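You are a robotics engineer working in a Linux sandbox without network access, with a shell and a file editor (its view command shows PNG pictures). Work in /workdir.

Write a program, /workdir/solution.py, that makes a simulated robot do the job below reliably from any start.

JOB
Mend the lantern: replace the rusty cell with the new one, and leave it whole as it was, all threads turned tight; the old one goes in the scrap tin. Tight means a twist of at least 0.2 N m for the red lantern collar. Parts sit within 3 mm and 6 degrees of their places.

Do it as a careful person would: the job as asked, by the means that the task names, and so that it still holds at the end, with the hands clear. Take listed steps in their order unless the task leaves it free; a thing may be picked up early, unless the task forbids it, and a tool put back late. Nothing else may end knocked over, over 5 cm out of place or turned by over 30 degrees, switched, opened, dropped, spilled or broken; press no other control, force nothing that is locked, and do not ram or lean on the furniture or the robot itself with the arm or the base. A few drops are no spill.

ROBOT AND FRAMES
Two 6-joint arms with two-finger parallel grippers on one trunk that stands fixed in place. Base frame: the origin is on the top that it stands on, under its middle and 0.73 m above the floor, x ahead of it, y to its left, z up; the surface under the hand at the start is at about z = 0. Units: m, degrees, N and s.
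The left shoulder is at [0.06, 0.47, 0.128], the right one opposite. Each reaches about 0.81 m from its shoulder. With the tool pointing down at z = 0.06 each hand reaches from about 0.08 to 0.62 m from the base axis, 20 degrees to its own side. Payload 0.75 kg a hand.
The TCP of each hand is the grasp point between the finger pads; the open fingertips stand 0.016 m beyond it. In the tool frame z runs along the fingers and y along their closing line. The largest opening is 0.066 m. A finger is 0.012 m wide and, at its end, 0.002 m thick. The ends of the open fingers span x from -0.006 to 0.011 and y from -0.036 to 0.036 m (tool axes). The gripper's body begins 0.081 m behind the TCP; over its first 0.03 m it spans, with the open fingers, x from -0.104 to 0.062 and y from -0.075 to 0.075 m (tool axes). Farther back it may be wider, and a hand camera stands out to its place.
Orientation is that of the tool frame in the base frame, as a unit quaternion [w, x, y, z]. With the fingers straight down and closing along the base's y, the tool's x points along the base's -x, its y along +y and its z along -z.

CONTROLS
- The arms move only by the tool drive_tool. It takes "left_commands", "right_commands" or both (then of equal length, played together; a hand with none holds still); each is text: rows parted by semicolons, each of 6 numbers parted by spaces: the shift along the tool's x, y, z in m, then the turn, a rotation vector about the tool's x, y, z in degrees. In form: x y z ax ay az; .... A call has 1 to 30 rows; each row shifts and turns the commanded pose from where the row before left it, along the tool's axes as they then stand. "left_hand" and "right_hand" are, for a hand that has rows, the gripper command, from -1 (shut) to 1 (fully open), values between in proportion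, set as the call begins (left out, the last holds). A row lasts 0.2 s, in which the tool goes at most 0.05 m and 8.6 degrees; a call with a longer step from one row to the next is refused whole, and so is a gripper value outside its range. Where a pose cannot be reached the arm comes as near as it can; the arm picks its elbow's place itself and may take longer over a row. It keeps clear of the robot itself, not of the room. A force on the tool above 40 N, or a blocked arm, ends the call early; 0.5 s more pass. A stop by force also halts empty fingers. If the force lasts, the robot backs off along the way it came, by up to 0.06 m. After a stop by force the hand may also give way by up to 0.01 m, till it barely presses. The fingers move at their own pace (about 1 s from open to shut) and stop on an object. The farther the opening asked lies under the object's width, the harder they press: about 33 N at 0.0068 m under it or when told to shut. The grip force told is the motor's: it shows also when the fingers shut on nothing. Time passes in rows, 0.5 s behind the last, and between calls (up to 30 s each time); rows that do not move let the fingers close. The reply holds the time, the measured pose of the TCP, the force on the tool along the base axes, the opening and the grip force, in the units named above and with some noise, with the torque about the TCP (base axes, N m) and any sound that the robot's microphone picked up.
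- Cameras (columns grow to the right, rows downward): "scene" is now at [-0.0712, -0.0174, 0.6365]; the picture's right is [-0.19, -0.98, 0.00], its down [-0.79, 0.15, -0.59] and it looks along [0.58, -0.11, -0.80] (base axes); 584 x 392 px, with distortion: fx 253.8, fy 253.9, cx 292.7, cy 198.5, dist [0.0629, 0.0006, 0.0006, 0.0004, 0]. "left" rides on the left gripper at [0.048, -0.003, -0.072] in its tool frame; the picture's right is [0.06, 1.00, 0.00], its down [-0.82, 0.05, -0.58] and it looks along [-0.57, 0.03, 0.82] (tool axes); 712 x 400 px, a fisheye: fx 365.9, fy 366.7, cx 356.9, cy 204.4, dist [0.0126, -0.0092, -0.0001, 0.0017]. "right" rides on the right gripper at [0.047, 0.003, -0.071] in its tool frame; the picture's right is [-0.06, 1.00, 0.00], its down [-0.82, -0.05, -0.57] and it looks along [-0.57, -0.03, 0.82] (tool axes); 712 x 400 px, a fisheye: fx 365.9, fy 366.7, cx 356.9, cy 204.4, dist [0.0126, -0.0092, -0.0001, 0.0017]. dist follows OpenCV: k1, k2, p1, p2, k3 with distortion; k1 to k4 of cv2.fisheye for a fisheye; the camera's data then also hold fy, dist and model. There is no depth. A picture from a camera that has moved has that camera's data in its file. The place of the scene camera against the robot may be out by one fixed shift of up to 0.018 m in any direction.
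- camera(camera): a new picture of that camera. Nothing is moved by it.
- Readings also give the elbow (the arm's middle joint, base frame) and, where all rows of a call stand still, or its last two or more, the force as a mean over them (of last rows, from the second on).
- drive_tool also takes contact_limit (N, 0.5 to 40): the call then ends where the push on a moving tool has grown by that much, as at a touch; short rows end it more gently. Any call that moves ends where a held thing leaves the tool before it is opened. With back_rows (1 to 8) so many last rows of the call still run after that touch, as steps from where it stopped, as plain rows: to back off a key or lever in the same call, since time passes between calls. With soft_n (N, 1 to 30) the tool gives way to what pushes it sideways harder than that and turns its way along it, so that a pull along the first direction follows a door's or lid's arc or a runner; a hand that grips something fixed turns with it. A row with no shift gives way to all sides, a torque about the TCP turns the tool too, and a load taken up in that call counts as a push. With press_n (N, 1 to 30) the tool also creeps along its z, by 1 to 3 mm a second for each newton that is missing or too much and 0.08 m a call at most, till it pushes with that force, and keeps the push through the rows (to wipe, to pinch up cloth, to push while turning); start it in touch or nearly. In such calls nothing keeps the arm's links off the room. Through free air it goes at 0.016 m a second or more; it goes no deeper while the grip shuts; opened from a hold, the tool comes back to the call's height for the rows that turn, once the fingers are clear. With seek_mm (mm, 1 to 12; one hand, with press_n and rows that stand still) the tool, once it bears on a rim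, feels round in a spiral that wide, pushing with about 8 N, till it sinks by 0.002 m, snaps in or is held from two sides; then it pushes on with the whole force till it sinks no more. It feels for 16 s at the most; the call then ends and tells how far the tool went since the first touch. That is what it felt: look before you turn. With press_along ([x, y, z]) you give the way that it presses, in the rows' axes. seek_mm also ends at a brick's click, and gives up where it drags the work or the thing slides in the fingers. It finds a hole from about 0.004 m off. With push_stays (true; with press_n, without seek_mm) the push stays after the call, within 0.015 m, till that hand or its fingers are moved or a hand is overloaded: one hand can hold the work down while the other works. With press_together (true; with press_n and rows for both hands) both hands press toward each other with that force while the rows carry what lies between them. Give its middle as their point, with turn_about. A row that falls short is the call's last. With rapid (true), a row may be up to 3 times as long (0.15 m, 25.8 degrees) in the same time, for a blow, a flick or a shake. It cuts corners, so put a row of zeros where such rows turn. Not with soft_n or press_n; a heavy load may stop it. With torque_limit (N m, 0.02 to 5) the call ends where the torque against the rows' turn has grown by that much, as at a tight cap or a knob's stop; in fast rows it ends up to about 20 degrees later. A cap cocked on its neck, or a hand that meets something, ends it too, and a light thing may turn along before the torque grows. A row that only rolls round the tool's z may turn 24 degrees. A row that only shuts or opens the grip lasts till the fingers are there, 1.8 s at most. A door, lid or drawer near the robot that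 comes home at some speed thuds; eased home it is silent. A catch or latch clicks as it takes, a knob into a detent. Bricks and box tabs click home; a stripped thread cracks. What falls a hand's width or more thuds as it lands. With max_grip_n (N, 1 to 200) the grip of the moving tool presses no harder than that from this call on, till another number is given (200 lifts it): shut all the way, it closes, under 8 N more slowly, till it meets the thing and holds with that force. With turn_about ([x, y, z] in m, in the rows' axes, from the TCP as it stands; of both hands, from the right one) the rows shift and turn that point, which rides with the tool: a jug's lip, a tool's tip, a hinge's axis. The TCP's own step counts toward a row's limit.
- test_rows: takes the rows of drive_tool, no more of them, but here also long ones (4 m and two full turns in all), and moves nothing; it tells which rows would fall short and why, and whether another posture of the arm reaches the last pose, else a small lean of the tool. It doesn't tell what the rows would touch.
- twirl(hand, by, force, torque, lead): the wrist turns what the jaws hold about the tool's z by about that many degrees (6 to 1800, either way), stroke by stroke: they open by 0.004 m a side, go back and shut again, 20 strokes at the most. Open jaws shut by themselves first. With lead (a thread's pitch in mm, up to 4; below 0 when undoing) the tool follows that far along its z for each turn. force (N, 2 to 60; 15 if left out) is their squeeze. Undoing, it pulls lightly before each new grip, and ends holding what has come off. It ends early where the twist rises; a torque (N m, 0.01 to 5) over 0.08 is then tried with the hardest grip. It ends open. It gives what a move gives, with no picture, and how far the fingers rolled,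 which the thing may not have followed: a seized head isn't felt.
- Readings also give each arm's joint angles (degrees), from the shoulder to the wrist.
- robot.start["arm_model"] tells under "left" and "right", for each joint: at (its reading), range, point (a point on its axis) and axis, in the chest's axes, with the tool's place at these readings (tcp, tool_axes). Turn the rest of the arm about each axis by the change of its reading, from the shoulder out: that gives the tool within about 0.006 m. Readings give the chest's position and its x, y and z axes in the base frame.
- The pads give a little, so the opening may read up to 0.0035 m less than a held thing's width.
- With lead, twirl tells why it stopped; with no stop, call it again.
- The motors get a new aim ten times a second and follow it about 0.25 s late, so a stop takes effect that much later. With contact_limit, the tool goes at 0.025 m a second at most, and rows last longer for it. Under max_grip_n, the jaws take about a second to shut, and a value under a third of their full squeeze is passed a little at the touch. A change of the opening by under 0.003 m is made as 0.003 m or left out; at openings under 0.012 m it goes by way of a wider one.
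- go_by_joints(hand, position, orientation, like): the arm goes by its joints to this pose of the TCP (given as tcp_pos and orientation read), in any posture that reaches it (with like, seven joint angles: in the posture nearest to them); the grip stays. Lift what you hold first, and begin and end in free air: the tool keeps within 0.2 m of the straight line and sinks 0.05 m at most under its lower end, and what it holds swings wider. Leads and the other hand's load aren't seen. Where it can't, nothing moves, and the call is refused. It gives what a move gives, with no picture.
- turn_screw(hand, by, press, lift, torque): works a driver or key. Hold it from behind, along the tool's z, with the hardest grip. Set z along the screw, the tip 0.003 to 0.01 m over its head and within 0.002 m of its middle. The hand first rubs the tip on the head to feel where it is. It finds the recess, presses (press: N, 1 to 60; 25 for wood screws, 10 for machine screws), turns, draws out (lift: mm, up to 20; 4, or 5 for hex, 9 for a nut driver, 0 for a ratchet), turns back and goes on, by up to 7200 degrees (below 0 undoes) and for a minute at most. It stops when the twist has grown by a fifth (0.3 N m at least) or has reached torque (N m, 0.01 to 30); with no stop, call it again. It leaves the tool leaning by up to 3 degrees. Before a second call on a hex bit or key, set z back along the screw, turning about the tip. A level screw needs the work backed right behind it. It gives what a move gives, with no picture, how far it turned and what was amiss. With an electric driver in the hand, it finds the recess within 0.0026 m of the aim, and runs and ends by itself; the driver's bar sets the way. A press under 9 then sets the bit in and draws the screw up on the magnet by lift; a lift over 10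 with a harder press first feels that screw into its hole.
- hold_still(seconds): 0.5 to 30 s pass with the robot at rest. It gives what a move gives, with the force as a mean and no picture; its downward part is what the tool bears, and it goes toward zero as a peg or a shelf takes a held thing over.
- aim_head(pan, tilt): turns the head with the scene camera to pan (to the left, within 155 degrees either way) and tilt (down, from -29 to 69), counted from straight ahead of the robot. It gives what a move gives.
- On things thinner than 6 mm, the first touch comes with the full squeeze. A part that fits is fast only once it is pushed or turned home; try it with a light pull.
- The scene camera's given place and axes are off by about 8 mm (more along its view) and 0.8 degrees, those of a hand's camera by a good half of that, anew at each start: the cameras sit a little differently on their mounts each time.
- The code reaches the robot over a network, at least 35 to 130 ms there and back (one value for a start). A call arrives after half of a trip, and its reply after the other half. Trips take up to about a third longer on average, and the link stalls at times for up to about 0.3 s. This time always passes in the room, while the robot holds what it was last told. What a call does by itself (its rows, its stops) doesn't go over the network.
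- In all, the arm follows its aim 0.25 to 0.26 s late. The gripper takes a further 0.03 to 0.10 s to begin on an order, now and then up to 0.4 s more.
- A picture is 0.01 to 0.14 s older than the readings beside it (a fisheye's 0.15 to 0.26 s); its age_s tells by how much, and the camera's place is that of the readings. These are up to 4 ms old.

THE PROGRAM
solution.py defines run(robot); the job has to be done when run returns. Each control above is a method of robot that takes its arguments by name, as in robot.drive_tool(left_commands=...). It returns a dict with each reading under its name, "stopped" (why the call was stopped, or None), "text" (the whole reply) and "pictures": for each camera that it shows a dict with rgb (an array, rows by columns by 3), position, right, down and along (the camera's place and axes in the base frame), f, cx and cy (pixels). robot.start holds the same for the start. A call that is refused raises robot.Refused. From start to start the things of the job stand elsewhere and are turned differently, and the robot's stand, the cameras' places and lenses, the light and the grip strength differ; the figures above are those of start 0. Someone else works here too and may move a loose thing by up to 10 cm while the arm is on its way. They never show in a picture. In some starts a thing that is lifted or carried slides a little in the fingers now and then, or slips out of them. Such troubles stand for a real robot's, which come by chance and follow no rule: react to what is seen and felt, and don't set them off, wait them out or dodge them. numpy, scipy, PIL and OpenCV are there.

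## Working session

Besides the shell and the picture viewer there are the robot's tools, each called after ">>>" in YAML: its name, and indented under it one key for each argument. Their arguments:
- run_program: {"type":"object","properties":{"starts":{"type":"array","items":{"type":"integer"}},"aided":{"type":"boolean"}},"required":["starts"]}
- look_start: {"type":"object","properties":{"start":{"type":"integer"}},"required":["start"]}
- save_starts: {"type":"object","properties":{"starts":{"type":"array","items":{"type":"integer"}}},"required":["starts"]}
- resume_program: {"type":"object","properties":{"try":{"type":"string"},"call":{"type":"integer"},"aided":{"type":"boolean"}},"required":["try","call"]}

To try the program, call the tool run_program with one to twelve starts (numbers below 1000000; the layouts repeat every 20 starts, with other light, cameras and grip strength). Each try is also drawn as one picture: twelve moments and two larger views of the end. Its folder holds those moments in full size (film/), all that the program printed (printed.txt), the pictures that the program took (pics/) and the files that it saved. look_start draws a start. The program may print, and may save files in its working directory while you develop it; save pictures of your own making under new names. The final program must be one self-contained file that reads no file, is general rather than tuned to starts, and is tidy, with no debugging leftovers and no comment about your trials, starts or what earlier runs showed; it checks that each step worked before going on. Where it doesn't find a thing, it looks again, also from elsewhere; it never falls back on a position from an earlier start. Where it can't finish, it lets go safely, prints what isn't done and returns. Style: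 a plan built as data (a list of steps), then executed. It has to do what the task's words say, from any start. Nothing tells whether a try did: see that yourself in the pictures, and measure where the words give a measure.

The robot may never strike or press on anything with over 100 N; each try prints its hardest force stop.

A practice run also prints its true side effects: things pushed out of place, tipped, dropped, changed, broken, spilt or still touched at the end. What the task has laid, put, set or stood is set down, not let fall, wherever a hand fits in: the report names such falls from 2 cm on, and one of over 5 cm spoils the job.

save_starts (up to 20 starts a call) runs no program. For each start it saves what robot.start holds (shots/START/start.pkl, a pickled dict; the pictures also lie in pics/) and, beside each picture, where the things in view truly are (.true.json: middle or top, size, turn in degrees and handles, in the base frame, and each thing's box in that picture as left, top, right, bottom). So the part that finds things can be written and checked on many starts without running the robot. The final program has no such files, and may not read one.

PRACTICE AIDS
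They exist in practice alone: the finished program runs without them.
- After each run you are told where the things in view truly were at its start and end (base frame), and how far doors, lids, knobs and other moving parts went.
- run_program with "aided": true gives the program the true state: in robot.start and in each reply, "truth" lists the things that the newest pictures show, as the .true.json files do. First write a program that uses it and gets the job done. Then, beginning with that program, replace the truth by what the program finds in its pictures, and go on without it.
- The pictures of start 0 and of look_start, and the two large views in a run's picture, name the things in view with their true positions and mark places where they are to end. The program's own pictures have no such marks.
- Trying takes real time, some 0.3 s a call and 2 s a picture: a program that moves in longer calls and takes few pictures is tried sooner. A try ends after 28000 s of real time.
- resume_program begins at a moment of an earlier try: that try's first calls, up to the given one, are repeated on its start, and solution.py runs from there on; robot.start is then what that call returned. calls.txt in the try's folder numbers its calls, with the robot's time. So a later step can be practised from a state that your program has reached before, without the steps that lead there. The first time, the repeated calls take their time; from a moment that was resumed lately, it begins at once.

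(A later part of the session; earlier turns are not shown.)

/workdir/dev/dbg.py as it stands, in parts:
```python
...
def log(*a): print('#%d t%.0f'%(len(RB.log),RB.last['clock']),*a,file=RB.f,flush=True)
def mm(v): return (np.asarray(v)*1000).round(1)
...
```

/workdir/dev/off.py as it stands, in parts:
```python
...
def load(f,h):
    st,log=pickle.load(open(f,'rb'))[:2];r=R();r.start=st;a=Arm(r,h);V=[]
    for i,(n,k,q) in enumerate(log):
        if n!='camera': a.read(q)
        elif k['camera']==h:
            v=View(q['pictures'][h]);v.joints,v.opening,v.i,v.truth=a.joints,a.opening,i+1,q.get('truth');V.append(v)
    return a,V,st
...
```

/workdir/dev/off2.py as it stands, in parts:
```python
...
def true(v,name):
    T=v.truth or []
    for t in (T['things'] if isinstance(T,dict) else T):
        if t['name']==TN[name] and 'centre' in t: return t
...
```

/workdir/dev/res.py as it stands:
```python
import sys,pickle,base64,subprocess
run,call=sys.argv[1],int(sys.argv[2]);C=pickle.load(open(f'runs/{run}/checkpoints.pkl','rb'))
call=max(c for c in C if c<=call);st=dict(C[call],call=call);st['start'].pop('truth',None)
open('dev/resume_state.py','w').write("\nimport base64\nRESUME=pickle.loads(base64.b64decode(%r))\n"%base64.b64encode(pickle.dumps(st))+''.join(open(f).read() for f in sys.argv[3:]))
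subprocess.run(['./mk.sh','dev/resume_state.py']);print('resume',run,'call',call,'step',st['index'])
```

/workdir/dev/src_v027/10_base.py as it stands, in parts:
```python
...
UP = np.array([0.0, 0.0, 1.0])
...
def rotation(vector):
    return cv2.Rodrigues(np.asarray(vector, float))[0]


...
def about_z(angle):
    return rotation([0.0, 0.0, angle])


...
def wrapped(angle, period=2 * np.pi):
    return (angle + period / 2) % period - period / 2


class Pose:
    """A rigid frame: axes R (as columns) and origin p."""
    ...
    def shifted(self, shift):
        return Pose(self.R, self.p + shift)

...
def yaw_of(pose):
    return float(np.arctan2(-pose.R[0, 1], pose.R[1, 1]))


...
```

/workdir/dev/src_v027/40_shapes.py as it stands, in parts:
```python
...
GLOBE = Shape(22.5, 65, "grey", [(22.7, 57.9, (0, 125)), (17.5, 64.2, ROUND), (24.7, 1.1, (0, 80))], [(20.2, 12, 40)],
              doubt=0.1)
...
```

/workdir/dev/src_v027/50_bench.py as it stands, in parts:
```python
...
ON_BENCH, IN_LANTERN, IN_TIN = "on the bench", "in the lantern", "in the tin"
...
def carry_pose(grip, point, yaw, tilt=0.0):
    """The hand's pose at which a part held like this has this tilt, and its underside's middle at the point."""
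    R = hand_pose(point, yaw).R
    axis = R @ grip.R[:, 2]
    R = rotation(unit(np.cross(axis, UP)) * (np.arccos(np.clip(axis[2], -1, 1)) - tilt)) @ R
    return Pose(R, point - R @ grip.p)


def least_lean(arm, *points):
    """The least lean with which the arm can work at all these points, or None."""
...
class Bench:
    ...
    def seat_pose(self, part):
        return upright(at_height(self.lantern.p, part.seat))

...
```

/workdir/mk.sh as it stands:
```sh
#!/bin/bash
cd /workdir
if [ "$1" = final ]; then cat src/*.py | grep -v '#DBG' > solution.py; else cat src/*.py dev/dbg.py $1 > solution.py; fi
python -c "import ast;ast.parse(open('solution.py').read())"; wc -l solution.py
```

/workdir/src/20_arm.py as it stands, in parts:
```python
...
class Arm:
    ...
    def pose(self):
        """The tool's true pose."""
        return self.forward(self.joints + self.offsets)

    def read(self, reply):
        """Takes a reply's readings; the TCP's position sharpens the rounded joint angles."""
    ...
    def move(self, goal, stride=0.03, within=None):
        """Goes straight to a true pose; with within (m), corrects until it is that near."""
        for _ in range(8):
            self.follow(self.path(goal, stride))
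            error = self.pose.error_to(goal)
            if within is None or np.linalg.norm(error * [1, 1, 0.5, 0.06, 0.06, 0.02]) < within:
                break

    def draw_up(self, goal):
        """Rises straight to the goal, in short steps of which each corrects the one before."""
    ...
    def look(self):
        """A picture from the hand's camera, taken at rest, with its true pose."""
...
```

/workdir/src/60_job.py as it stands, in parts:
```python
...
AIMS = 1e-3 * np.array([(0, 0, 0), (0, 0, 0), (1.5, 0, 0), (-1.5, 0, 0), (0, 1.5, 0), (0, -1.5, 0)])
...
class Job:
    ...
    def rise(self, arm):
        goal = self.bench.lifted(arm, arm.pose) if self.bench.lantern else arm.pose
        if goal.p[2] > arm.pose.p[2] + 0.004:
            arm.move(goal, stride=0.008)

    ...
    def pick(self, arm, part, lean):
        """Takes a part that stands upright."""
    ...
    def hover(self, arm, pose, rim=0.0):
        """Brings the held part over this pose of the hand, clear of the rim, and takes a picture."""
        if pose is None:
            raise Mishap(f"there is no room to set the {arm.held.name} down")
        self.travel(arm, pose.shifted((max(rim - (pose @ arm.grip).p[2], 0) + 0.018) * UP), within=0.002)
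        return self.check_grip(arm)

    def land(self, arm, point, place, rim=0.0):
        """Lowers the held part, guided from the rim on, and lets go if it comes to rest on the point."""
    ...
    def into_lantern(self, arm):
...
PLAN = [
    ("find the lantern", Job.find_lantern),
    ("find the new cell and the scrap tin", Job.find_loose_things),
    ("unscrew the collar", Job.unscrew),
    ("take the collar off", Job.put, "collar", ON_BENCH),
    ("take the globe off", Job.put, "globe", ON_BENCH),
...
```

```bash
cd /workdir; python - <<'E'
exec(open('dev/off2.py').read())
import re
out=[]
for f in sorted(glob.glob('runs/0*/log.pkl')):
    if '028' in f: continue
    try: st,lg,V=pickle.load(open(f,'rb'));V=V or []
    except Exception: continue
    for d in V[::-1]:
        class v: truth=d['truth']
        h,g,c=true(v,'head'),true(v,'globe'),true(v,'collar')
        if h and g and c and d['i']>500 and abs(g['centre'][2]-.092)<.002 and abs(c['centre'][2]-.059)<.002:
            out.append(round((g['yaw']-h['yaw']+180)%360-180));break
print(sorted(out))
for f in sorted(glob.glob('runs/028*/notes.txt')):
    on=False;s=''
    for l in open(f):
        if 'STEP cycle' in l: on=True
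        if not on: continue
        if 'lower True' in l: s+=' F%s'%re.findall(r'F(-?[\d.]+)',l)[-1]
        if 'closed globe' in l: s+=' z%s'%l.split()[-1].strip(']')
        if 'flange' in l and float(l.split()[-1])<.3 and 'z' in s.split()[-1]: s+=' ALONG'
    print(f[5:16],s)
E
```

```text
[-42, -22, -11, -4, -2, -1, -1, -1, -1, -1, -1, 0, 0, 0, 0, 0, 0, 0, 0, 0, 0, 0, 1, 1, 9, 33]
028_start27  z104.9 F7.0 z103.4 F7.8 z102.4 ALONG F9.8 z105.7 ALONG F6.4 z ALONG F9.1 z103.6 F9.9 z104.3 ALONG F8.0 z ALONG F6.4
028_start62  z104.8 F7.5 z F9.0 z105.4 F6.0 z103.8 F7.8 z104.1 ALONG F8.8 z103.6 ALONG F7.8 z103.3 ALONG F5.6 z104.6 ALONG F7.0
028_start74  z104.2 F7.6 z104.5 ALONG F6.9 z104.7 ALONG F5.2 z106.1 ALONG F8.1 z103.9 ALONG F8.5
028_start93  z F6.1 z105.2 ALONG F9.3 z104.9 ALONG F7.7 z103.4 ALONG F8.0 z104.4 ALONG F5.5 z104.8 ALONG F7.2 z103.8 ALONG F5.6 z104.9 ALONG F6.7
028_start94  z104.6 F9.7 z104.6 ALONG F5.2 z105.9 ALONG F6.0 z104.4 ALONG F7.2 z105.5 ALONG F10.0 z104.9 ALONG F5.8 z104.9 ALONG F6.2 z103.8 ALONG F6.6
028_start98  z105.7 F12.0 F8.5 z105.8 F6.6 z105.2 F5.9 z104.4 F10.5 z ALONG F6.7 z104.4 ALONG F7.1 z105.2 ALONG F11.4 z103.7 ALONG F6.6
```

```bash
cd /workdir; cat > dev/cycle.py <<'E'

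def tru(job):
    job.worker.look();T=RB.log[-1][2]['truth'];T=T['things'] if isinstance(T,dict) else T
    g={t['name']:t for t in T if 'centre' in t}
    h,b=g.get('white light head'),g.get('clear lantern globe')
    return h['centre'][2]*1000-85 if h else -99,'h%s y%d t%d g%s y%d'%(mm(h['centre']),h['yaw'],h['tilt'],mm(b['centre']),b['yaw']) if h and b else ''
def sway(arm,base,way):
    for s in (1,-1,0): arm.move(base.shifted(s*base.R@way),stride=.002,within=.0008)
def rock(arm,base):
    pivot=base.p-.04*UP
    for v in ([.06,0,0],[-.06,0,0],[0,.06,0],[0,-.06,0],[0,0,0]):
        R=rotation(base.R@np.array(v,float));arm.move(Pose(R@base.R,pivot+R@(base.p-pivot)),stride=.002)
REM=dict(side_y=lambda a,b:sway(a,b,np.array([0,.003,0])),side_x=lambda a,b:sway(a,b,np.array([.003,0,0])),
         roll=lambda a,b:(a.roll(.7),a.roll(-1.4),a.roll(.7)),rock=rock)
def draw_out(job,arm):
    base=arm.pose.shifted(.011*UP);arm.draw_up(base);up,txt=tru(job);log('EXP lifted',up,txt)
    if up>4:
        names=list(REM);k=CNT[0]%4;CNT[0]+=1
        for n in names[k:]+names[:k]:
            REM[n](arm,base);up,txt=tru(job);log('EXP  ',n,up,txt)
            if up<3: break
Job.draw_out=draw_out
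CNT=[0]
def cycle(job):
    arm,globe,head=job.worker,job.bench.parts['globe'],job.bench.parts['head']
    lean=least_lean(arm,globe.pose.p)
    for i in range(CYCLES):
        job.pick(arm,globe,lean)
        if i%3==0: arm.draw_up(arm.pose.shifted(.012*UP))
        job.land(arm,job.bench.seat_pose(globe).p,IN_LANTERN,globe.rim)
CYCLES=8
PLAN[4:]=[('cycle',cycle),PLAN[-1]]
E
python dev/res.py 028_start93 215 dev/cycle.py
```

```text
2010 solution.py
resume 028_start93 call 208 step 4
```

>>> resume_program:
  try: "028_start93"
  call: 208
  aided: true

```text
start 93: the program ran to its end; ended at 677 s after 313 calls; force stops 0; side effects: none; picture: runs/029_start93/film.png
truly, at the start (base frame, m): cell middle [0.392, -0.04, 0.035], turned -100.0 degrees; white light head middle [0.33, 0.11, 0.085], turned -90.0 degrees; silver reflector middle [0.33, 0.11, 0.09], turned -90.0 degrees; clear lantern globe middle [0.33, 0.11, 0.092], turned -90.0 degrees; red lantern collar middle [0.33, 0.11, 0.059], turned -90.0 degrees; scrap tin top [0.275, -0.177, 0.004], turned -119.0 degrees; red lantern foot middle [0.329, 0.11, 0.028], turned -90.0 degrees; scrap tin middle [0.275, -0.177, 0.02], turned -119.0 degrees; leaflet middle [0.606, 0.059, 0.133], turned -72.0 degrees; porcelain fuse cover middle [0.38, -0.41, 0.016], turned -86.0 degrees; red cartridge fuse middle [0.275, -0.418, 0.011], turned -86.0 degrees
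truly, at the end (base frame, m): cell middle [0.392, -0.04, 0.035], turned -100.0 degrees; white light head middle [0.331, 0.109, 0.085], turned -88.0 degrees; silver reflector middle [0.331, 0.109, 0.09], turned -87.0 degrees; clear lantern globe middle [0.331, 0.109, 0.092], turned -87.0 degrees; red lantern collar middle [0.256, 0.264, 0.021], turned 95.0 degrees; scrap tin top [0.275, -0.177, 0.004], turned -119.0 degrees; porcelain fuse cover middle [0.38, -0.41, 0.016], turned -86.0 degrees; porcelain fuse cover middle [0.38, -0.48, 0.016], turned -88.0 degrees; red cartridge fuse middle [0.275, -0.418, 0.011], turned -86.0 degrees; blue cartridge fuse middle [0.275, -0.484, 0.011], turned -87.0 degrees; porcelain fuse cover middle [0.38, -0.55, 0.016], turned -93.0 degrees; yellow cartridge fuse middle [0.275, -0.55, 0.011], turned -95.0 degrees; brown switch dome middle [0.49, -0.385, 0.013], turned -90.0 degrees; porcelain tumbler switch middle [0.49, -0.47, 0.02], turned -90.0 degrees; porcelain tumbler switch middle [0.49, -0.55, 0.02], turned -90.0 degrees; scrap tin middle [0.275, -0.177, 0.02], turned -119.0 degrees
The lantern is mended.
```

```bash
cd /workdir; grep -E "EXP|MISHAP" runs/029_start93/notes.txt | cut -c1-140
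```

```text
#232 t309 EXP lifted 0.0 h[330. 111.  85.] y-89 t0 g[330. 112. 103.] y-89
#276 t365 EXP lifted 0.0 h[331. 110.  85.] y-89 t0 g[332. 109. 102.] y-89
#311 t410 EXP lifted 0.0 h[331. 109.  85.] y-89 t0 g[332. 108. 105.] y-89
#347 t456 EXP lifted 0.0 h[331. 109.  85.] y-89 t0 g[332. 108. 102.] y-89
#392 t513 EXP lifted 0.0 h[331. 109.  85.] y-89 t1 g[331. 108. 104.] y-89
#426 t556 EXP lifted 1.0 h[332. 107.  86.] y-88 t1 g[332. 107. 104.] y-88
#460 t600 EXP lifted 0.0 h[331. 109.  85.] y-88 t0 g[331. 109. 103.] y-88
#503 t653 EXP lifted 0.0 h[331. 109.  85.] y-88 t0 g[331. 109. 101.] y-88
```

```bash
cd /workdir; python - <<'E'
exec(open('dev/off2.py').read())
import re
for run in sorted(glob.glob('runs/028*'))+['runs/022_start62','runs/022_start74','runs/027_start93','runs/027_start94']:
    st,lg,V=pickle.load(open(run+'/log.pkl','rb'));print(run)
    D={d['i']:d for d in V}
    for m in re.finditer(r'#(\d+) t\d+ flange (\S+)',open(run+'/notes.txt').read()):
        d=D[int(m[1])]
        class v: truth=d['truth']
        if d['held'] and d['held'][0]=='globe' and float(m[2])<.3:
            h,r,g=(true(v,n) for n in('head','refl','globe'))
            if g and (g['centre'][2]>.12):
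                f=lambda t:t and '%s y%d t%d'%(((np.array(t['centre'])-g['centre'])*1000).round().astype(int),t['yaw'],t['tilt'])
                print('  ',m[1],'head',f(h),'| refl',f(r),'| globe',g['centre'],g['yaw'],g['tilt'])
E
```

```text
runs/028_start27
   617 head [  1  -1 -25] y-94 t11 | refl [  1  -1 -19] y-95 t11 | globe [0.282, 0.06, 0.159] -93.0 0
runs/028_start62
   545 head [-1 -1 -7] y-90 t1 | refl [-1 -1 -2] y-90 t1 | globe [0.281, 0.161, 0.16] -90.0 0
runs/028_start74
runs/028_start93
runs/028_start94
runs/028_start98
   585 head [ 0  2 -8] y-91 t3 | refl [ 0  2 -3] y-89 t3 | globe [0.329, 0.06, 0.159] -91.0 0
   659 head [ 0 -1 -7] y-90 t0 | refl [ 0 -1 -2] y-89 t0 | globe [0.329, 0.062, 0.161] -90.0 0
   780 head [-1  2 -8] y-90 t4 | refl [-1  1 -3] y-89 t4 | globe [0.33, 0.059, 0.16] -90.0 0
runs/022_start62
   212 head [  0   0 -20] y-91 t9 | refl [  0   0 -14] y-91 t8 | globe [0.275, 0.163, 0.16] -90.0 0
   283 head [  67 -107 -139] y-174 t101 | refl [  65  -99 -139] y-161 t90 | globe [0.277, 0.16, 0.158] -90.0 0
   352 head [  65 -107 -139] y-174 t101 | refl [  63  -99 -139] y-161 t90 | globe [0.279, 0.16, 0.158] -91.0 0
   420 head [  65 -106 -138] y-174 t101 | refl [  63  -98 -138] y-161 t90 | globe [0.279, 0.159, 0.157] -90.0 0
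   489 head [  64 -104 -140] y-174 t101 | refl [  62  -96 -140] y-161 t90 | globe [0.28, 0.157, 0.159] -90.0 0
   556 head [  63 -105 -139] y-174 t101 | refl [  61  -97 -139] y-161 t90 | globe [0.281, 0.158, 0.158] -91.0 0
runs/022_start74
   203 head [  0   1 -26] y-92 t12 | refl [  0   0 -20] y-91 t10 | globe [0.326, 0.115, 0.161] -91.0 0
runs/027_start93
   251 head [ 0 -1 -6] y-90 t0 | refl [ 0 -1 -1] y-90 t0 | globe [0.33, 0.11, 0.162] -90.0 0
runs/027_start94
   247 head [ -1  -1 -10] y-90 t7 | refl [ 0  0 -5] y-90 t7 | globe [0.328, 0.112, 0.159] -90.0 0
```

```bash
cd /workdir; python - <<'E'
s=open('dev/cycle.py').read()
s=s.replace('''        if i%3==0: arm.draw_up(arm.pose.shifted(.012*UP))
        job.land(arm,job.bench.seat_pose(globe).p,IN_LANTERN,globe.rim)
''','''        arm.draw_up(arm.pose.shifted(.048*UP));job.rise(arm);log('EXP top',*tru(job))
        job.into_lantern(arm)
''').replace('CYCLES=8','CYCLES=9')
open('dev/cycle.py','w').write(s)
E
./mk.sh dev/cycle.py; grep -B1 "flange 0.75\|flange 0.45" runs/028_start62/notes.txt runs/028_start98/notes.txt | cut -c1-200 | head
```

```text
2007 solution.py
runs/028_start62/notes.txt-#530 t640           TRUE head 280 162 102 y-90 t1 | refl 280 162 107 y-91 t1 | globe 281 163 109 y-90 t0
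runs/028_start62/notes.txt:#530 t640 flange 0.75
--
runs/028_start98/notes.txt-#643 t781           TRUE head 330 60 101 y-90 t0 | refl 330 60 106 y-89 t0 | globe 330 60 107 y-90 t0
runs/028_start98/notes.txt:#643 t781 flange 0.45
```

>>> run_program:
  starts: [93,94,74,98]
  aided: true

```text
start 93: the program ran to its end; ended at 1288 s after 1082 calls; force stops 0; side effects: none; picture: runs/030_start93/film.png
truly, at the start (base frame, m): cell middle [0.392, -0.04, 0.035], turned -100.0 degrees; white light head middle [0.33, 0.11, 0.085], turned -90.0 degrees; silver reflector middle [0.33, 0.11, 0.09], turned -90.0 degrees; clear lantern globe middle [0.33, 0.11, 0.092], turned -90.0 degrees; red lantern collar middle [0.33, 0.11, 0.059], turned -90.0 degrees; scrap tin top [0.275, -0.177, 0.004], turned -119.0 degrees; red lantern foot middle [0.329, 0.11, 0.028], turned -90.0 degrees; scrap tin middle [0.275, -0.177, 0.02], turned -119.0 degrees; leaflet middle [0.606, 0.059, 0.133], turned -72.0 degrees; porcelain fuse cover middle [0.38, -0.41, 0.016], turned -86.0 degrees; red cartridge fuse middle [0.275, -0.418, 0.011], turned -86.0 degrees
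truly, at the end (base frame, m): cell middle [0.392, -0.04, 0.035], turned -100.0 degrees; white light head middle [0.33, 0.109, 0.085], turned -90.0 degrees; silver reflector middle [0.33, 0.109, 0.09], turned -88.0 degrees; clear lantern globe middle [0.33, 0.11, 0.092], turned -87.0 degrees; red lantern collar middle [0.256, 0.263, 0.021], turned 94.0 degrees; scrap tin top [0.275, -0.177, 0.004], turned -119.0 degrees; porcelain fuse cover middle [0.38, -0.41, 0.016], turned -86.0 degrees; porcelain fuse cover middle [0.38, -0.48, 0.016], turned -88.0 degrees; red cartridge fuse middle [0.275, -0.418, 0.011], turned -86.0 degrees; blue cartridge fuse middle [0.275, -0.484, 0.011], turned -87.0 degrees; porcelain fuse cover middle [0.38, -0.55, 0.016], turned -93.0 degrees; yellow cartridge fuse middle [0.275, -0.55, 0.011], turned -95.0 degrees; brown switch dome middle [0.49, -0.385, 0.013], turned -90.0 degrees; porcelain tumbler switch middle [0.49, -0.47, 0.02], turned -90.0 degrees; porcelain tumbler switch middle [0.49, -0.55, 0.02], turned -90.0 degrees; scrap tin middle [0.275, -0.177, 0.02], turned -119.0 degrees
The lantern is mended.

start 94: the program ran to its end; ended at 1280 s after 1089 calls; force stops 0; side effects: none; picture: runs/030_start94/film.png
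truly, at the start (base frame, m): cell middle [0.326, 0.192, 0.035], turned -70.0 degrees; white light head middle [0.33, 0.11, 0.085], turned -90.0 degrees; silver reflector middle [0.33, 0.11, 0.09], turned -90.0 degrees; clear lantern globe middle [0.33, 0.11, 0.092], turned -90.0 degrees; red lantern collar middle [0.33, 0.11, 0.059], turned -90.0 degrees; scrap tin top [0.329, -0.083, 0.004], turned -109.0 degrees; scrap tin middle [0.329, -0.083, 0.02], turned -109.0 degrees; red lantern foot middle [0.329, 0.11, 0.028], turned -90.0 degrees; leaflet middle [0.665, 0.14, 0.133], turned -91.0 degrees
truly, at the end (base frame, m): cell middle [0.326, 0.192, 0.035], turned -70.0 degrees; white light head middle [0.333, 0.109, 0.085], turned -90.0 degrees; silver reflector middle [0.333, 0.109, 0.09], turned -90.0 degrees; clear lantern globe middle [0.333, 0.108, 0.092], turned -90.0 degrees; red lantern collar middle [0.238, 0.262, 0.021], turned 89.0 degrees; scrap tin top [0.329, -0.083, 0.004], turned -109.0 degrees; porcelain fuse cover middle [0.38, -0.41, 0.016], turned -86.0 degrees; red cartridge fuse middle [0.275, -0.418, 0.011], turned -86.0 degrees; porcelain fuse cover middle [0.38, -0.48, 0.016], turned -88.0 degrees; blue cartridge fuse middle [0.275, -0.484, 0.011], turned -87.0 degrees; porcelain fuse cover middle [0.38, -0.55, 0.016], turned -93.0 degrees; yellow cartridge fuse middle [0.275, -0.55, 0.011], turned -95.0 degrees; brown switch dome middle [0.49, -0.385, 0.013], turned -90.0 degrees; porcelain tumbler switch middle [0.49, -0.47, 0.02], turned -90.0 degrees; porcelain tumbler switch middle [0.49, -0.55, 0.02], turned -90.0 degrees; red lantern foot middle [0.33, 0.109, 0.028], turned -90.0 degrees
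The lantern is mended.

start 74: the program ran to its end; ended at 1151 s after 1004 calls; force stops 0; side effects: none; picture: runs/030_start74/film.png
truly, at the start (base frame, m): cell middle [0.326, 0.192, 0.035], turned -70.0 degrees; white light head middle [0.33, 0.11, 0.085], turned -90.0 degrees; silver reflector middle [0.33, 0.11, 0.09], turned -90.0 degrees; clear lantern globe middle [0.33, 0.11, 0.092], turned -90.0 degrees; red lantern collar middle [0.33, 0.11, 0.059], turned -90.0 degrees; scrap tin top [0.329, -0.083, 0.004], turned -109.0 degrees; scrap tin middle [0.329, -0.083, 0.02], turned -109.0 degrees; red lantern foot middle [0.329, 0.11, 0.028], turned -90.0 degrees; leaflet middle [0.665, 0.14, 0.133], turned -91.0 degrees; porcelain fuse cover middle [0.38, -0.41, 0.016], turned -86.0 degrees; brown switch dome middle [0.49, -0.385, 0.013], turned -90.0 degrees; red cartridge fuse middle [0.275, -0.418, 0.011], turned -86.0 degrees
truly, at the end (base frame, m): cell middle [0.326, 0.192, 0.035], turned -70.0 degrees; white light head middle [0.331, 0.111, 0.085], turned -89.0 degrees; silver reflector middle [0.331, 0.111, 0.09], turned -93.0 degrees; clear lantern globe middle [0.331, 0.111, 0.092], turned -89.0 degrees; red lantern collar middle [0.238, 0.262, 0.021], turned 90.0 degrees; scrap tin top [0.329, -0.083, 0.004], turned -109.0 degrees; porcelain fuse cover middle [0.38, -0.41, 0.016], turned -86.0 degrees; red cartridge fuse middle [0.275, -0.418, 0.011], turned -86.0 degrees; porcelain fuse cover middle [0.38, -0.48, 0.016], turned -88.0 degrees; blue cartridge fuse middle [0.275, -0.484, 0.011], turned -87.0 degrees; porcelain fuse cover middle [0.38, -0.55, 0.016], turned -93.0 degrees; yellow cartridge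 fuse middle [0.275, -0.55, 0.011], turned -95.0 degrees; brown switch dome middle [0.49, -0.385, 0.013], turned -90.0 degrees; porcelain tumbler switch middle [0.49, -0.47, 0.02], turned -90.0 degrees; porcelain tumbler switch middle [0.49, -0.55, 0.02], turned -90.0 degrees; red lantern foot middle [0.329, 0.111, 0.028], turned -90.0 degrees
The lantern is mended.

start 98: the program ran to its end; ended at 1155 s after 976 calls; force stops 0; side effects: none; picture: runs/030_start98/film.png
truly, at the start (base frame, m): cell middle [0.153, 0.052, 0.035], turned 136.0 degrees; white light head middle [0.33, 0.06, 0.085], turned -90.0 degrees; silver reflector middle [0.33, 0.06, 0.09], turned -90.0 degrees; clear lantern globe middle [0.33, 0.06, 0.092], turned -90.0 degrees; red lantern collar middle [0.33, 0.06, 0.059], turned -90.0 degrees; scrap tin top [0.426, -0.132, 0.004], turned 70.0 degrees; red lantern foot middle [0.329, 0.06, 0.028], turned -90.0 degrees; scrap tin middle [0.426, -0.132, 0.02], turned 70.0 degrees; leaflet middle [0.64, 0.0, 0.133], turned -89.0 degrees; porcelain fuse cover middle [0.38, -0.46, 0.016], turned -86.0 degrees; brown switch dome middle [0.49, -0.435, 0.013], turned -90.0 degrees
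truly, at the end (base frame, m): cell middle [0.153, 0.052, 0.035], turned 136.0 degrees; white light head middle [0.33, 0.061, 0.085], turned -135.0 degrees; silver reflector middle [0.33, 0.061, 0.09], turned -136.0 degrees; clear lantern globe middle [0.33, 0.061, 0.092], turned -91.0 degrees; red lantern collar middle [0.254, 0.215, 0.021], turned 94.0 degrees; scrap tin top [0.426, -0.132, 0.004], turned 70.0 degrees; porcelain fuse cover middle [0.38, -0.46, 0.016], turned -86.0 degrees; red cartridge fuse middle [0.275, -0.468, 0.011], turned -86.0 degrees; porcelain fuse cover middle [0.38, -0.53, 0.016], turned -88.0 degrees; blue cartridge fuse middle [0.275, -0.534, 0.011], turned -87.0 degrees; yellow cartridge fuse middle [0.275, -0.6, 0.011], turned -95.0 degrees; porcelain fuse cover middle [0.38, -0.6, 0.016], turned -93.0 degrees; brown switch dome middle [0.49, -0.435, 0.013], turned -90.0 degrees; porcelain tumbler switch middle [0.49, -0.52, 0.02], turned -90.0 degrees; porcelain tumbler switch middle [0.49, -0.6, 0.02], turned -90.0 degrees; scrap tin middle [0.426, -0.132, 0.02], turned 70.0 degrees
The lantern is mended.
```

```bash
cd /workdir; for s in 93 94 74 98; do echo == $s; grep -E "EXP|MISHAP" runs/030_start$s/notes.txt | cut -d' ' -f4- | sed -E 's/\. +/ /g; s/\.\]/]/g' | cut -c1-90; done
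```

```text
== 93
lifted 0.0 h[330 110 85] y-90 t0 g[331 109 92] y-90
lifted 0.0 h[330 110 85] y-90 t0 g[331 109 104] y-90
top 0.0 h[330 110 85] y-90 t0 g[331 109 161] y-90
lifted 11.0 h[329 110 96] y-90 t1 g[331 111 103] y-90
  side_y 11.0 h[331 110 96] y-89 t1 g[332 111 103] y-89
  side_x 9.0 h[332 110 94] y-90 t6 g[331 110 102] y-89
  roll 9.0 h[332 111 94] y-90 t6 g[331 111 103] y-89
  rock 0.0 h[331 110 85] y-90 t0 g[330 111 105] y-89
top 0.0 h[330 110 85] y-89 t0 g[330 111 160] y-89
lifted 10.0 h[330 110 95] y-89 t1 g[330 110 102] y-90
  side_x 9.0 h[330 111 94] y-89 t2 g[330 110 101] y-89
  roll 9.0 h[329 111 94] y-89 t3 g[329 110 102] y-89
  rock 12.0 h[330 112 97] y-89 t4 g[330 110 105] y-89
  side_y 10.0 h[329 111 95] y-90 t3 g[330 109 103] y-89
top 0.0 h[330 109 85] y-90 t0 g[329 110 160] y-90
lifted 11.0 h[331 110 96] y-90 t3 g[330 109 104] y-90
  roll 14.0 h[332 110 99] y-89 t3 g[331 109 106] y-89
  rock 12.0 h[331 109 97] y-90 t3 g[330 109 105] y-90
  side_y 0.0 h[331 109 85] y-90 t0 g[330 109 103] y-89
top 55.0 h[329 108 140] y-89 t9 g[330 108 161] y-89
lifted 0.0 h[330 110 85] y-89 t1 g[330 111 102] y-89
top 47.0 h[331 112 132] y-89 t14 g[331 111 159] y-89
lifted 11.0 h[329 109 96] y-90 t2 g[330 110 103] y-90
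  rock 13.0 h[330 109 98] y-89 t2 g[331 110 105] y-89
  side_y 10.0 h[329 109 95] y-90 t2 g[330 110 102] y-90
  side_x 0.0 h[330 110 85] y-89 t0 g[330 110 102] y-89
top 0.0 h[330 110 85] y-89 t0 g[330 111 161] y-89
lifted 9.0 h[329 110 94] y-89 t0 g[329 110 101] y-89
  side_y 0.0 h[331 109 85] y-89 t0 g[330 110 102] y-89
top 0.0 h[329 109 85] y-90 t0 g[329 111 161] y-89
lifted 0.0 h[329 109 85] y-90 t0 g[330 109 104] y-89
top 0.0 h[329 109 85] y-90 t0 g[330 110 158] y-89
lifted 12.0 h[330 108 97] y-88 t0 g[330 109 103] y-88
  side_x 11.0 h[329 109 96] y-88 t0 g[329 109 102] y-88
  roll 11.0 h[328 110 96] y-88 t0 g[328 110 103] y-88
  rock 14.0 h[329 109 99] y-88 t0 g[329 109 105] y-88
  side_y 11.0 h[328 109 96] y-88 t0 g[328 109 103] y-88
top 69.0 h[328 109 154] y-88 t0 g[328 109 161] y-88
== 94
lifted 0.0 h[329 111 85] y-90 t0 g[329 111 92] y-90
lifted 0.0 h[329 112 85] y-91 t0 g[329 111 99] y-90
top 0.0 h[329 112 85] y-91 t0 g[330 112 161] y-90
lifted 11.0 h[329 112 96] y-91 t0 g[329 111 102] y-91
  side_y 3.0 h[328 110 88] y-91 t7 g[329 111 103] y-91
  side_x 2.0 h[330 110 87] y-91 t3 g[329 111 103] y-91
top 56.0 h[329 110 141] y-91 t9 g[330 110 160] y-91
lifted 0.0 h[329 110 85] y-91 t0 g[329 109 104] y-91
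top 0.0 h[329 110 85] y-91 t0 g[331 110 161] y-92
lifted 0.0 h[329 110 85] y-91 t0 g[329 109 102] y-90
top 0.0 h[329 110 85] y-90 t0 g[329 109 160] y-90
lifted 11.0 h[329 110 96] y-91 t1 g[330 110 103] y-90
  side_x 9.0 h[329 109 94] y-91 t1 g[330 110 101] y-90
  roll 10.0 h[328 110 95] y-90 t1 g[329 110 102] y-90
  rock 13.0 h[329 109 98] y-90 t1 g[330 110 105] y-90
  side_y 0.0 h[329 110 85] y-90 t0 g[331 110 103] y-90
top 0.0 h[330 111 85] y-91 t0 g[330 111 162] y-90
lifted 11.0 h[330 110 96] y-90 t0 g[330 110 102] y-90
  roll 13.0 h[330 110 98] y-90 t0 g[330 110 105] y-90
  rock 13.0 h[331 111 98] y-89 t1 g[331 111 104] y-89
  side_y 11.0 h[330 110 96] y-90 t0 g[330 110 102] y-90
  side_x 11.0 h[330 111 96] y-90 t0 g[330 111 103] y-90
top 67.0 h[332 112 152] y-90 t3 g[331 111 160] y-90
lifted 10.0 h[331 110 95] y-90 t0 g[331 110 102] y-90
  rock 12.0 h[331 111 97] y-90 t0 g[331 110 103] y-90
  side_y 10.0 h[330 112 95] y-90 t3 g[331 110 102] y-90
  side_x 9.0 h[330 112 94] y-90 t3 g[331 110 102] y-90
  roll 10.0 h[329 113 95] y-90 t3 g[330 112 102] y-90
top 67.0 h[329 114 152] y-90 t3 g[330 112 160] y-90
lifted 11.0 h[332 110 96] y-90 t2 g[331 110 103] y-90
  side_y 9.0 h[332 111 94] y-90 t3 g[330 110 102] y-90
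  side_x 9.0 h[332 111 94] y-90 t3 g[331 110 102] y-90
  roll 9.0 h[330 113 94] y-89 t3 g[329 112 102] y-89
  rock 0.0 h[330 110 85] y-90 t0 g[330 111 105] y-90
top 0.0 h[330 110 85] y-90 t0 g[331 112 161] y-90
lifted 12.0 h[329 110 97] y-90 t0 g[330 110 103] y-90
  side_x 10.0 h[330 110 95] y-90 t0 g[331 111 102] y-90
  roll 11.0 h[330 109 96] y-90 t0 g[331 110 102] y-90
  rock 13.0 h[329 110 98] y-90 t1 g[330 111 105] y-90
  side_y 5.0 h[330 111 90] y-89 t8 g[331 111 103] y-90
top 62.0 h[330 112 147] y-90 t8 g[332 112 160] y-90
== 74
lifted 0.0 h[329 112 85] y-90 t0 g[329 112 91] y-90
lifted 10.0 h[329 112 95] y-90 t0 g[329 111 101] y-90
  side_y 0.0 h[329 112 85] y-90 t0 g[329 112 102] y-90
top 0.0 h[329 112 85] y-90 t0 g[329 112 161] y-90
lifted 13.0 h[331 110 98] y-90 t1 g[331 110 104] y-91
  side_x 0.0 h[330 110 85] y-90 t0 g[330 111 102] y-90
top 0.0 h[330 110 85] y-90 t0 g[330 111 162] y-90
lifted 11.0 h[331 109 96] y-90 t0 g[332 108 102] y-90
  roll 14.0 h[332 108 99] y-90 t1 g[333 107 105] y-90
  rock 13.0 h[330 109 98] y-90 t1 g[331 109 105] y-90
  side_y 0.0 h[332 109 85] y-91 t1 g[332 108 103] y-90
top 0.0 h[330 109 85] y-90 t0 g[332 109 160] y-90
lifted 11.0 h[331 109 96] y-90 t1 g[330 108 103] y-90
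  rock 12.0 h[331 110 97] y-90 t1 g[330 110 104] y-90
  side_y 10.0 h[330 109 95] y-90 t1 g[329 108 102] y-90
  side_x 1.0 h[329 109 86] y-89 t2 g[329 109 102] y-90
top 52.0 h[330 109 137] y-89 t12 g[330 109 160] y-89
lifted 11.0 h[331 109 96] y-90 t0 g[331 109 103] y-90
  side_y 11.0 h[330 110 96] y-90 t1 g[330 110 102] y-90
  side_x 1.0 h[330 110 86] y-90 t1 g[330 110 103] y-89
top 54.0 h[331 113 139] y-90 t7 g[332 111 159] y-90
lifted 2.0 h[331 108 87] y-90 t6 g[331 108 102] y-90
top 60.0 h[331 106 145] y-90 t7 g[331 108 159] y-90
lifted 12.0 h[330 110 97] y-89 t0 g[329 110 103] y-89
  side_x 0.0 h[330 109 85] y-91 t0 g[329 110 102] y-89
top 0.0 h[329 110 85] y-90 t0 g[329 110 157] y-89
lifted 0.0 h[329 111 85] y-89 t0 g[330 111 102] y-88
top 0.0 h[330 111 85] y-89 t0 g[330 110 159] y-88
lifted 10.0 h[329 111 95] y-89 t0 g[329 112 102] y-89
  roll 0.0 h[330 112 85] y-87 t0 g[330 112 104] y-88
top 0.0 h[330 112 85] y-87 t0 g[329 112 160] y-89
== 98
lifted 0.0 h[330 60 85] y-90 t0 g[330 59 91] y-90
lifted 0.0 h[330 60 85] y-90 t0 g[331 60 99] y-90
top 0.0 h[330 60 85] y-90 t0 g[331 61 163] y-90
lifted 8.0 h[329 58 93] y-90 t4 g[330 59 101] y-90
  side_y 6.0 h[329 58 91] y-90 t7 g[329 59 103] y-90
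  side_x 5.0 h[330 58 90] y-89 t7 g[329 59 103] y-90
  roll 1.0 h[330 60 86] y-135 t1 g[330 59 105] y-90
top 52.0 h[329 59 137] y-135 t10 g[329 60 160] y-89
lifted 0.0 h[329 61 85] y-133 t0 g[329 61 100] y-91
top 0.0 h[329 61 85] y-133 t0 g[329 61 159] y-91
lifted 0.0 h[329 61 85] y-132 t0 g[329 61 102] y-92
top 0.0 h[329 61 85] y-132 t0 g[328 62 162] y-92
lifted 0.0 h[330 61 85] y-133 t0 g[331 60 101] y-92
top 0.0 h[330 61 85] y-132 t0 g[329 60 159] y-92
lifted 0.0 h[330 61 85] y-133 t0 g[330 60 100] y-91
top 0.0 h[330 61 85] y-133 t0 g[330 60 160] y-91
lifted 0.0 h[330 60 85] y-133 t0 g[331 60 105] y-92
top 0.0 h[330 60 85] y-133 t0 g[331 60 163] y-92
lifted 0.0 h[330 61 85] y-135 t0 g[331 60 102] y-92
top 0.0 h[330 60 85] y-135 t0 g[330 60 157] y-92
lifted 12.0 h[330 60 97] y-135 t0 g[330 60 104] y-90
  side_x 10.0 h[330 60 95] y-135 t2 g[330 61 103] y-90
  roll 10.0 h[329 60 95] y-134 t2 g[330 61 102] y-90
  rock 0.0 h[331 61 85] y-135 t0 g[330 62 104] y-90
top 0.0 h[330 61 85] y-135 t0 g[329 63 159] y-91
```

```bash
cd /workdir; cat > dev/cycle.py <<'E'

def tru(job):
    job.worker.look();T=RB.log[-1][2]['truth'];T=T['things'] if isinstance(T,dict) else T
    g={t['name']:t for t in T if 'centre' in t}
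    h,b=g.get('white light head'),g.get('clear lantern globe')
    return round(h['centre'][2]*1000-85),wrapped(b['yaw']-h['yaw'],22.5),h['tilt']
def star(arm,base,r,step=4.5):
    for k,a in enumerate((0,180,90,270)):
        R=about_z(np.radians(step*(k+1)))@base.R
        arm.move(Pose(R,base.p+base.R@about_z(np.radians(a))@[0,r,0]),stride=.002,within=.001)
    arm.move(Pose(R,base.p),stride=.002,within=.001)
def circle(arm,base,r):
    for k in range(9):
        R=about_z(np.radians(2*(k+1)))@base.R
        arm.move(Pose(R,base.p+base.R@about_z(k*np.pi/4)@[0,r,0]),stride=.002)
    arm.move(Pose(R,base.p),stride=.002,within=.001)
REM=dict(star3=lambda a,b:star(a,b,.003),star45=lambda a,b:star(a,b,.0045),circle35=lambda a,b:circle(a,b,.0035))
_do=Job.draw_out
def draw_out(job,arm):
    if arm.held.shape is not GLOBE: return _do(job,arm)
    start=arm.pose;base=start.shifted(.005*UP);arm.draw_up(base);s=tru(job);txt='lifted %s'%(s,)
    if s[0]>=1:
        n=list(REM)[CNT[0]%3];CNT[0]+=1
        REM[n](arm,base);txt+=' %s %s'%(n,tru(job))
    arm.draw_up(Pose(about_z(yaw_of(arm.pose)-yaw_of(start))@start.R,start.p+.059*UP));job.rise(arm);s=tru(job);log('EXP',txt,'top',s)
    for _ in range(2):
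        if abs(s[1])>.6: arm.roll(np.radians(s[1]));s=tru(job)
    job.hover(arm,carry_pose(arm.grip,job.bench.seat_pose(arm.held).p,yaw_of(arm.pose)),arm.held.rim)
    s=tru(job)
    if abs(s[1])>.6: arm.roll(np.radians(s[1]))
    for aim in AIMS:
        if job.land(arm,arm.held.pose.p+aim,IN_LANTERN,arm.held.rim): break
        job.hover(arm,carry_pose(arm.grip,job.bench.seat_pose(arm.held).p,yaw_of(arm.pose)),arm.held.rim)
Job.draw_out=draw_out
CNT=[0]
def cycle(job):
    arm,globe,head=job.worker,job.bench.parts['globe'],job.bench.parts['head']
    lean=least_lean(arm,globe.pose.p);CNT[0]=int(abs(arm.offsets).sum()*1e6)
    for i in range(CYCLES): job.pick(arm,globe,lean)
CYCLES=12
PLAN[4:]=[('cycle',cycle),PLAN[-1]]
E
./mk.sh dev/cycle.py
```

```text
2016 solution.py
```

>>> run_program:
  starts: [93,94,62,98]
  aided: true

```text
start 93: the program ran to its end; ended at 1612 s after 1346 calls; force stops 0; side effects: none; picture: runs/031_start93/film.png
truly, at the start (base frame, m): cell middle [0.392, -0.04, 0.035], turned -100.0 degrees; white light head middle [0.33, 0.11, 0.085], turned -90.0 degrees; silver reflector middle [0.33, 0.11, 0.09], turned -90.0 degrees; clear lantern globe middle [0.33, 0.11, 0.092], turned -90.0 degrees; red lantern collar middle [0.33, 0.11, 0.059], turned -90.0 degrees; scrap tin top [0.275, -0.177, 0.004], turned -119.0 degrees; red lantern foot middle [0.329, 0.11, 0.028], turned -90.0 degrees; scrap tin middle [0.275, -0.177, 0.02], turned -119.0 degrees; leaflet middle [0.606, 0.059, 0.133], turned -72.0 degrees; porcelain fuse cover middle [0.38, -0.41, 0.016], turned -86.0 degrees; red cartridge fuse middle [0.275, -0.418, 0.011], turned -86.0 degrees
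truly, at the end (base frame, m): cell middle [0.392, -0.04, 0.035], turned -100.0 degrees; white light head middle [0.432, -0.002, 0.019], turned 36.0 degrees; silver reflector middle [0.424, 0.009, 0.019], turned 36.0 degrees; clear lantern globe middle [0.332, 0.105, 0.089], turned 58.0 degrees; red lantern collar middle [0.256, 0.264, 0.021], turned 94.0 degrees; rusty cell middle [0.33, 0.109, 0.043], turned -15.0 degrees; scrap tin top [0.275, -0.177, 0.004], turned -119.0 degrees; porcelain fuse cover middle [0.38, -0.41, 0.016], turned -86.0 degrees; porcelain fuse cover middle [0.38, -0.48, 0.016], turned -88.0 degrees; red cartridge fuse middle [0.275, -0.418, 0.011], turned -86.0 degrees; blue cartridge fuse middle [0.275, -0.484, 0.011], turned -87.0 degrees; porcelain fuse cover middle [0.38, -0.55, 0.016], turned -93.0 degrees; yellow cartridge fuse middle [0.275, -0.55, 0.011], turned -95.0 degrees; brown switch dome middle [0.49, -0.385, 0.013], turned -90.0 degrees; porcelain tumbler switch middle [0.49, -0.47, 0.02], turned -90.0 degrees; porcelain tumbler switch middle [0.49, -0.55, 0.02], turned -90.0 degrees
The lantern is mended.

start 94: the program ran to its end; ended at 1572 s after 1326 calls; force stops 0; side effects: none; picture: runs/031_start94/film.png
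truly, at the start (base frame, m): cell middle [0.326, 0.192, 0.035], turned -70.0 degrees; white light head middle [0.33, 0.11, 0.085], turned -90.0 degrees; silver reflector middle [0.33, 0.11, 0.09], turned -90.0 degrees; clear lantern globe middle [0.33, 0.11, 0.092], turned -90.0 degrees; red lantern collar middle [0.33, 0.11, 0.059], turned -90.0 degrees; scrap tin top [0.329, -0.083, 0.004], turned -109.0 degrees; scrap tin middle [0.329, -0.083, 0.02], turned -109.0 degrees; red lantern foot middle [0.329, 0.11, 0.028], turned -90.0 degrees; leaflet middle [0.665, 0.14, 0.133], turned -91.0 degrees
truly, at the end (base frame, m): cell middle [0.326, 0.192, 0.035], turned -70.0 degrees; white light head middle [0.331, 0.109, 0.085], turned 16.0 degrees; silver reflector middle [0.331, 0.109, 0.09], turned 14.0 degrees; clear lantern globe middle [0.329, 0.109, 0.092], turned 16.0 degrees; red lantern collar middle [0.239, 0.262, 0.021], turned 93.0 degrees; scrap tin top [0.329, -0.083, 0.004], turned -109.0 degrees; porcelain fuse cover middle [0.38, -0.41, 0.016], turned -86.0 degrees; porcelain fuse cover middle [0.38, -0.48, 0.016], turned -88.0 degrees; red cartridge fuse middle [0.275, -0.418, 0.011], turned -86.0 degrees; blue cartridge fuse middle [0.275, -0.484, 0.011], turned -87.0 degrees; porcelain fuse cover middle [0.38, -0.55, 0.016], turned -93.0 degrees; yellow cartridge fuse middle [0.275, -0.55, 0.011], turned -95.0 degrees; brown switch dome middle [0.49, -0.385, 0.013], turned -90.0 degrees; porcelain tumbler switch middle [0.49, -0.47, 0.02], turned -90.0 degrees; porcelain tumbler switch middle [0.49, -0.55, 0.02], turned -90.0 degrees; red lantern foot middle [0.329, 0.109, 0.028], turned -90.0 degrees
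The lantern is mended.

start 62: the program ran to its end; ended at 1511 s after 1289 calls; force stops 0; side effects: none; picture: runs/031_start62/film.png
truly, at the start (base frame, m): cell middle [0.247, 0.079, 0.035], turned 69.0 degrees; white light head middle [0.28, 0.16, 0.085], turned -90.0 degrees; silver reflector middle [0.28, 0.16, 0.09], turned -90.0 degrees; clear lantern globe middle [0.28, 0.16, 0.092], turned -90.0 degrees; red lantern collar middle [0.28, 0.16, 0.059], turned -90.0 degrees; scrap tin top [0.302, -0.131, 0.004], turned -88.0 degrees; porcelain fuse cover middle [0.33, -0.5, 0.016], turned -93.0 degrees; porcelain fuse cover middle [0.33, -0.43, 0.016], turned -88.0 degrees; porcelain tumbler switch middle [0.44, -0.5, 0.02], turned -90.0 degrees; porcelain tumbler switch middle [0.44, -0.42, 0.02], turned -90.0 degrees; porcelain fuse cover middle [0.33, -0.36, 0.016], turned -86.0 degrees; brown switch dome middle [0.44, -0.335, 0.013], turned -90.0 degrees; yellow cartridge fuse middle [0.225, -0.5, 0.011], turned -95.0 degrees; blue cartridge fuse middle [0.225, -0.434, 0.011], turned -87.0 degrees; red cartridge fuse middle [0.225, -0.368, 0.011], turned -86.0 degrees; leaflet middle [0.581, 0.147, 0.133], turned -99.0 degrees
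truly, at the end (base frame, m): cell middle [0.247, 0.079, 0.035], turned 69.0 degrees; white light head middle [0.28, 0.161, 0.085], turned -39.0 degrees; silver reflector middle [0.28, 0.16, 0.09], turned -41.0 degrees; clear lantern globe middle [0.28, 0.16, 0.092], turned -39.0 degrees; red lantern collar middle [0.311, 0.339, 0.021], turned 116.0 degrees; scrap tin top [0.302, -0.131, 0.004], turned -88.0 degrees; porcelain fuse cover middle [0.33, -0.43, 0.016], turned -88.0 degrees; porcelain fuse cover middle [0.33, -0.36, 0.016], turned -86.0 degrees; porcelain fuse cover middle [0.33, -0.5, 0.016], turned -93.0 degrees; blue cartridge fuse middle [0.225, -0.434, 0.011], turned -87.0 degrees; red cartridge fuse middle [0.225, -0.368, 0.011], turned -86.0 degrees; porcelain tumbler switch middle [0.44, -0.42, 0.02], turned -90.0 degrees; yellow cartridge fuse middle [0.225, -0.5, 0.011], turned -95.0 degrees; brown switch dome middle [0.44, -0.335, 0.013], turned -90.0 degrees; porcelain tumbler switch middle [0.44, -0.5, 0.02], turned -90.0 degrees; red lantern foot middle [0.279, 0.161, 0.028], turned -90.0 degrees
The lantern is mended.

start 98: the program ran to its end; ended at 1615 s after 1369 calls; force stops 0; side effects: none; picture: runs/031_start98/film.png
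truly, at the start (base frame, m): cell middle [0.153, 0.052, 0.035], turned 136.0 degrees; white light head middle [0.33, 0.06, 0.085], turned -90.0 degrees; silver reflector middle [0.33, 0.06, 0.09], turned -90.0 degrees; clear lantern globe middle [0.33, 0.06, 0.092], turned -90.0 degrees; red lantern collar middle [0.33, 0.06, 0.059], turned -90.0 degrees; scrap tin top [0.426, -0.132, 0.004], turned 70.0 degrees; red lantern foot middle [0.329, 0.06, 0.028], turned -90.0 degrees; scrap tin middle [0.426, -0.132, 0.02], turned 70.0 degrees; leaflet middle [0.64, 0.0, 0.133], turned -89.0 degrees; porcelain fuse cover middle [0.38, -0.46, 0.016], turned -86.0 degrees; brown switch dome middle [0.49, -0.435, 0.013], turned -90.0 degrees
truly, at the end (base frame, m): cell middle [0.153, 0.052, 0.035], turned 136.0 degrees; white light head middle [0.331, 0.06, 0.085], turned 21.0 degrees; silver reflector middle [0.331, 0.059, 0.09], turned 18.0 degrees; clear lantern globe middle [0.332, 0.059, 0.092], turned 19.0 degrees; red lantern collar middle [0.254, 0.215, 0.021], turned 91.0 degrees; scrap tin top [0.426, -0.132, 0.004], turned 70.0 degrees; porcelain fuse cover middle [0.38, -0.46, 0.016], turned -86.0 degrees; red cartridge fuse middle [0.275, -0.468, 0.011], turned -86.0 degrees; porcelain fuse cover middle [0.38, -0.53, 0.016], turned -88.0 degrees; blue cartridge fuse middle [0.275, -0.534, 0.011], turned -87.0 degrees; yellow cartridge fuse middle [0.275, -0.6, 0.011], turned -95.0 degrees; porcelain fuse cover middle [0.38, -0.6, 0.016], turned -93.0 degrees; brown switch dome middle [0.49, -0.435, 0.013], turned -90.0 degrees; porcelain tumbler switch middle [0.49, -0.52, 0.02], turned -90.0 degrees; porcelain tumbler switch middle [0.49, -0.6,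 0.02], turned -90.0 degrees; scrap tin middle [0.426, -0.132, 0.02], turned 70.0 degrees
The lantern is mended.
```

```bash
cd /workdir; for s in 93 94 62 98; do echo == $s; grep -E "EXP|MISHAP" runs/031_start$s/notes.txt | cut -d' ' -f4- | tr -d '(),' | cut -c1-90; done
```

```text
== 93
lifted 0 1.0 0 top 0 1.0 0
lifted 2 0.0 2 circle35 0 6.0 0 top 0 5.0 0
lifted 2 1.0 0 star3 0 -6.5 0 top 0 -6.5 0
lifted 3 -0.5 0 star45 0 0.5 1 top 60 0.5 6
lifted 4 -0.5 1 circle35 2 -0.5 3 top 65 -0.5 7
lifted 3 -0.5 0 star3 0 3.5 0 top 0 2.5 0
lifted 4 0.5 0 star45 0 0.5 0 top 0 0.5 0
lifted 3 -0.5 0 circle35 5 -0.5 2 top 68 -0.5 3
lifted 0 2.5 0 top 0 2.5 0
lifted 0 -0.5 0 top 63 -0.5 7
lifted 3 -0.5 0 star3 7 0.5 0 top 64 0.5 3
lifted -66 -2.5 100 top -66 -2.5 100
== 94
lifted 0 -1.0 0 top 0 1.0 0
lifted 0 1.0 0 top 0 0.0 0
lifted 0 0.0 0 top 0 1.0 0
lifted 0 0.0 0 top 0 0.0 0
lifted 3 0.0 0 star45 0 0.0 0 top 59 0.0 6
lifted 0 0.0 0 top 0 0.0 0
lifted 0 3.0 0 top 0 2.0 0
lifted 4 0.0 0 circle35 0 3.0 0 top 0 2.0 0
lifted 3 0.0 0 star3 0 2.0 0 top 50 2.0 1
lifted 4 0.0 0 star45 6 0.0 0 top 68 0.0 1
lifted 4 0.0 0 circle35 4 0.0 1 top 70 0.0 1
lifted 3 1.0 0 star3 2 1.0 3 top 66 0.0 3
== 62
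lifted 0 0.0 0 top 0 0.0 0
lifted 0 0.0 0 top 54 1.0 10
lifted 0 -1.0 0 top 0 0.0 0
lifted 0 2.0 0 top 0 2.0 0
lifted 4 0.0 0 star45 5 0.0 1 top 67 0.0 1
lifted 0 3.0 0 top 0 2.0 0
lifted 0 0.0 0 top 0 0.0 0
lifted 0 0.0 0 top 57 0.0 9
lifted 0 0.0 0 top 0 0.0 0
lifted 5 0.0 0 circle35 4 0.0 1 top 68 0.0 1
lifted 4 0.0 1 star3 4 0.0 4 top 0 2.0 0
lifted 0 1.0 0 top 0 1.0 0
== 98
lifted 0 -1.0 0 top 0 0.0 0
lifted 0 -1.0 0 top 0 0.0 0
lifted 0 0.0 0 top 63 0.0 8
lifted 0 0.0 0 top 0 0.0 0
lifted 0 0.0 0 top 61 0.0 7
lifted 1 0.0 1 star3 4 0.0 0 top 68 0.0 0
lifted 5 0.0 0 star45 4 -1.0 3 top 61 1.0 8
lifted 3 0.0 1 circle35 1 0.0 2 top 0 0.0 0
lifted 4 1.0 0 star3 0 4.0 0 top 0 4.0 0
lifted 0 -4.0 0 top 0 -4.0 0
lifted 3 0.0 0 star45 4 -1.0 3 top 0 -5.0 0
lifted 3 0.0 0 circle35 3 0.0 2 top 70 0.0 3
```

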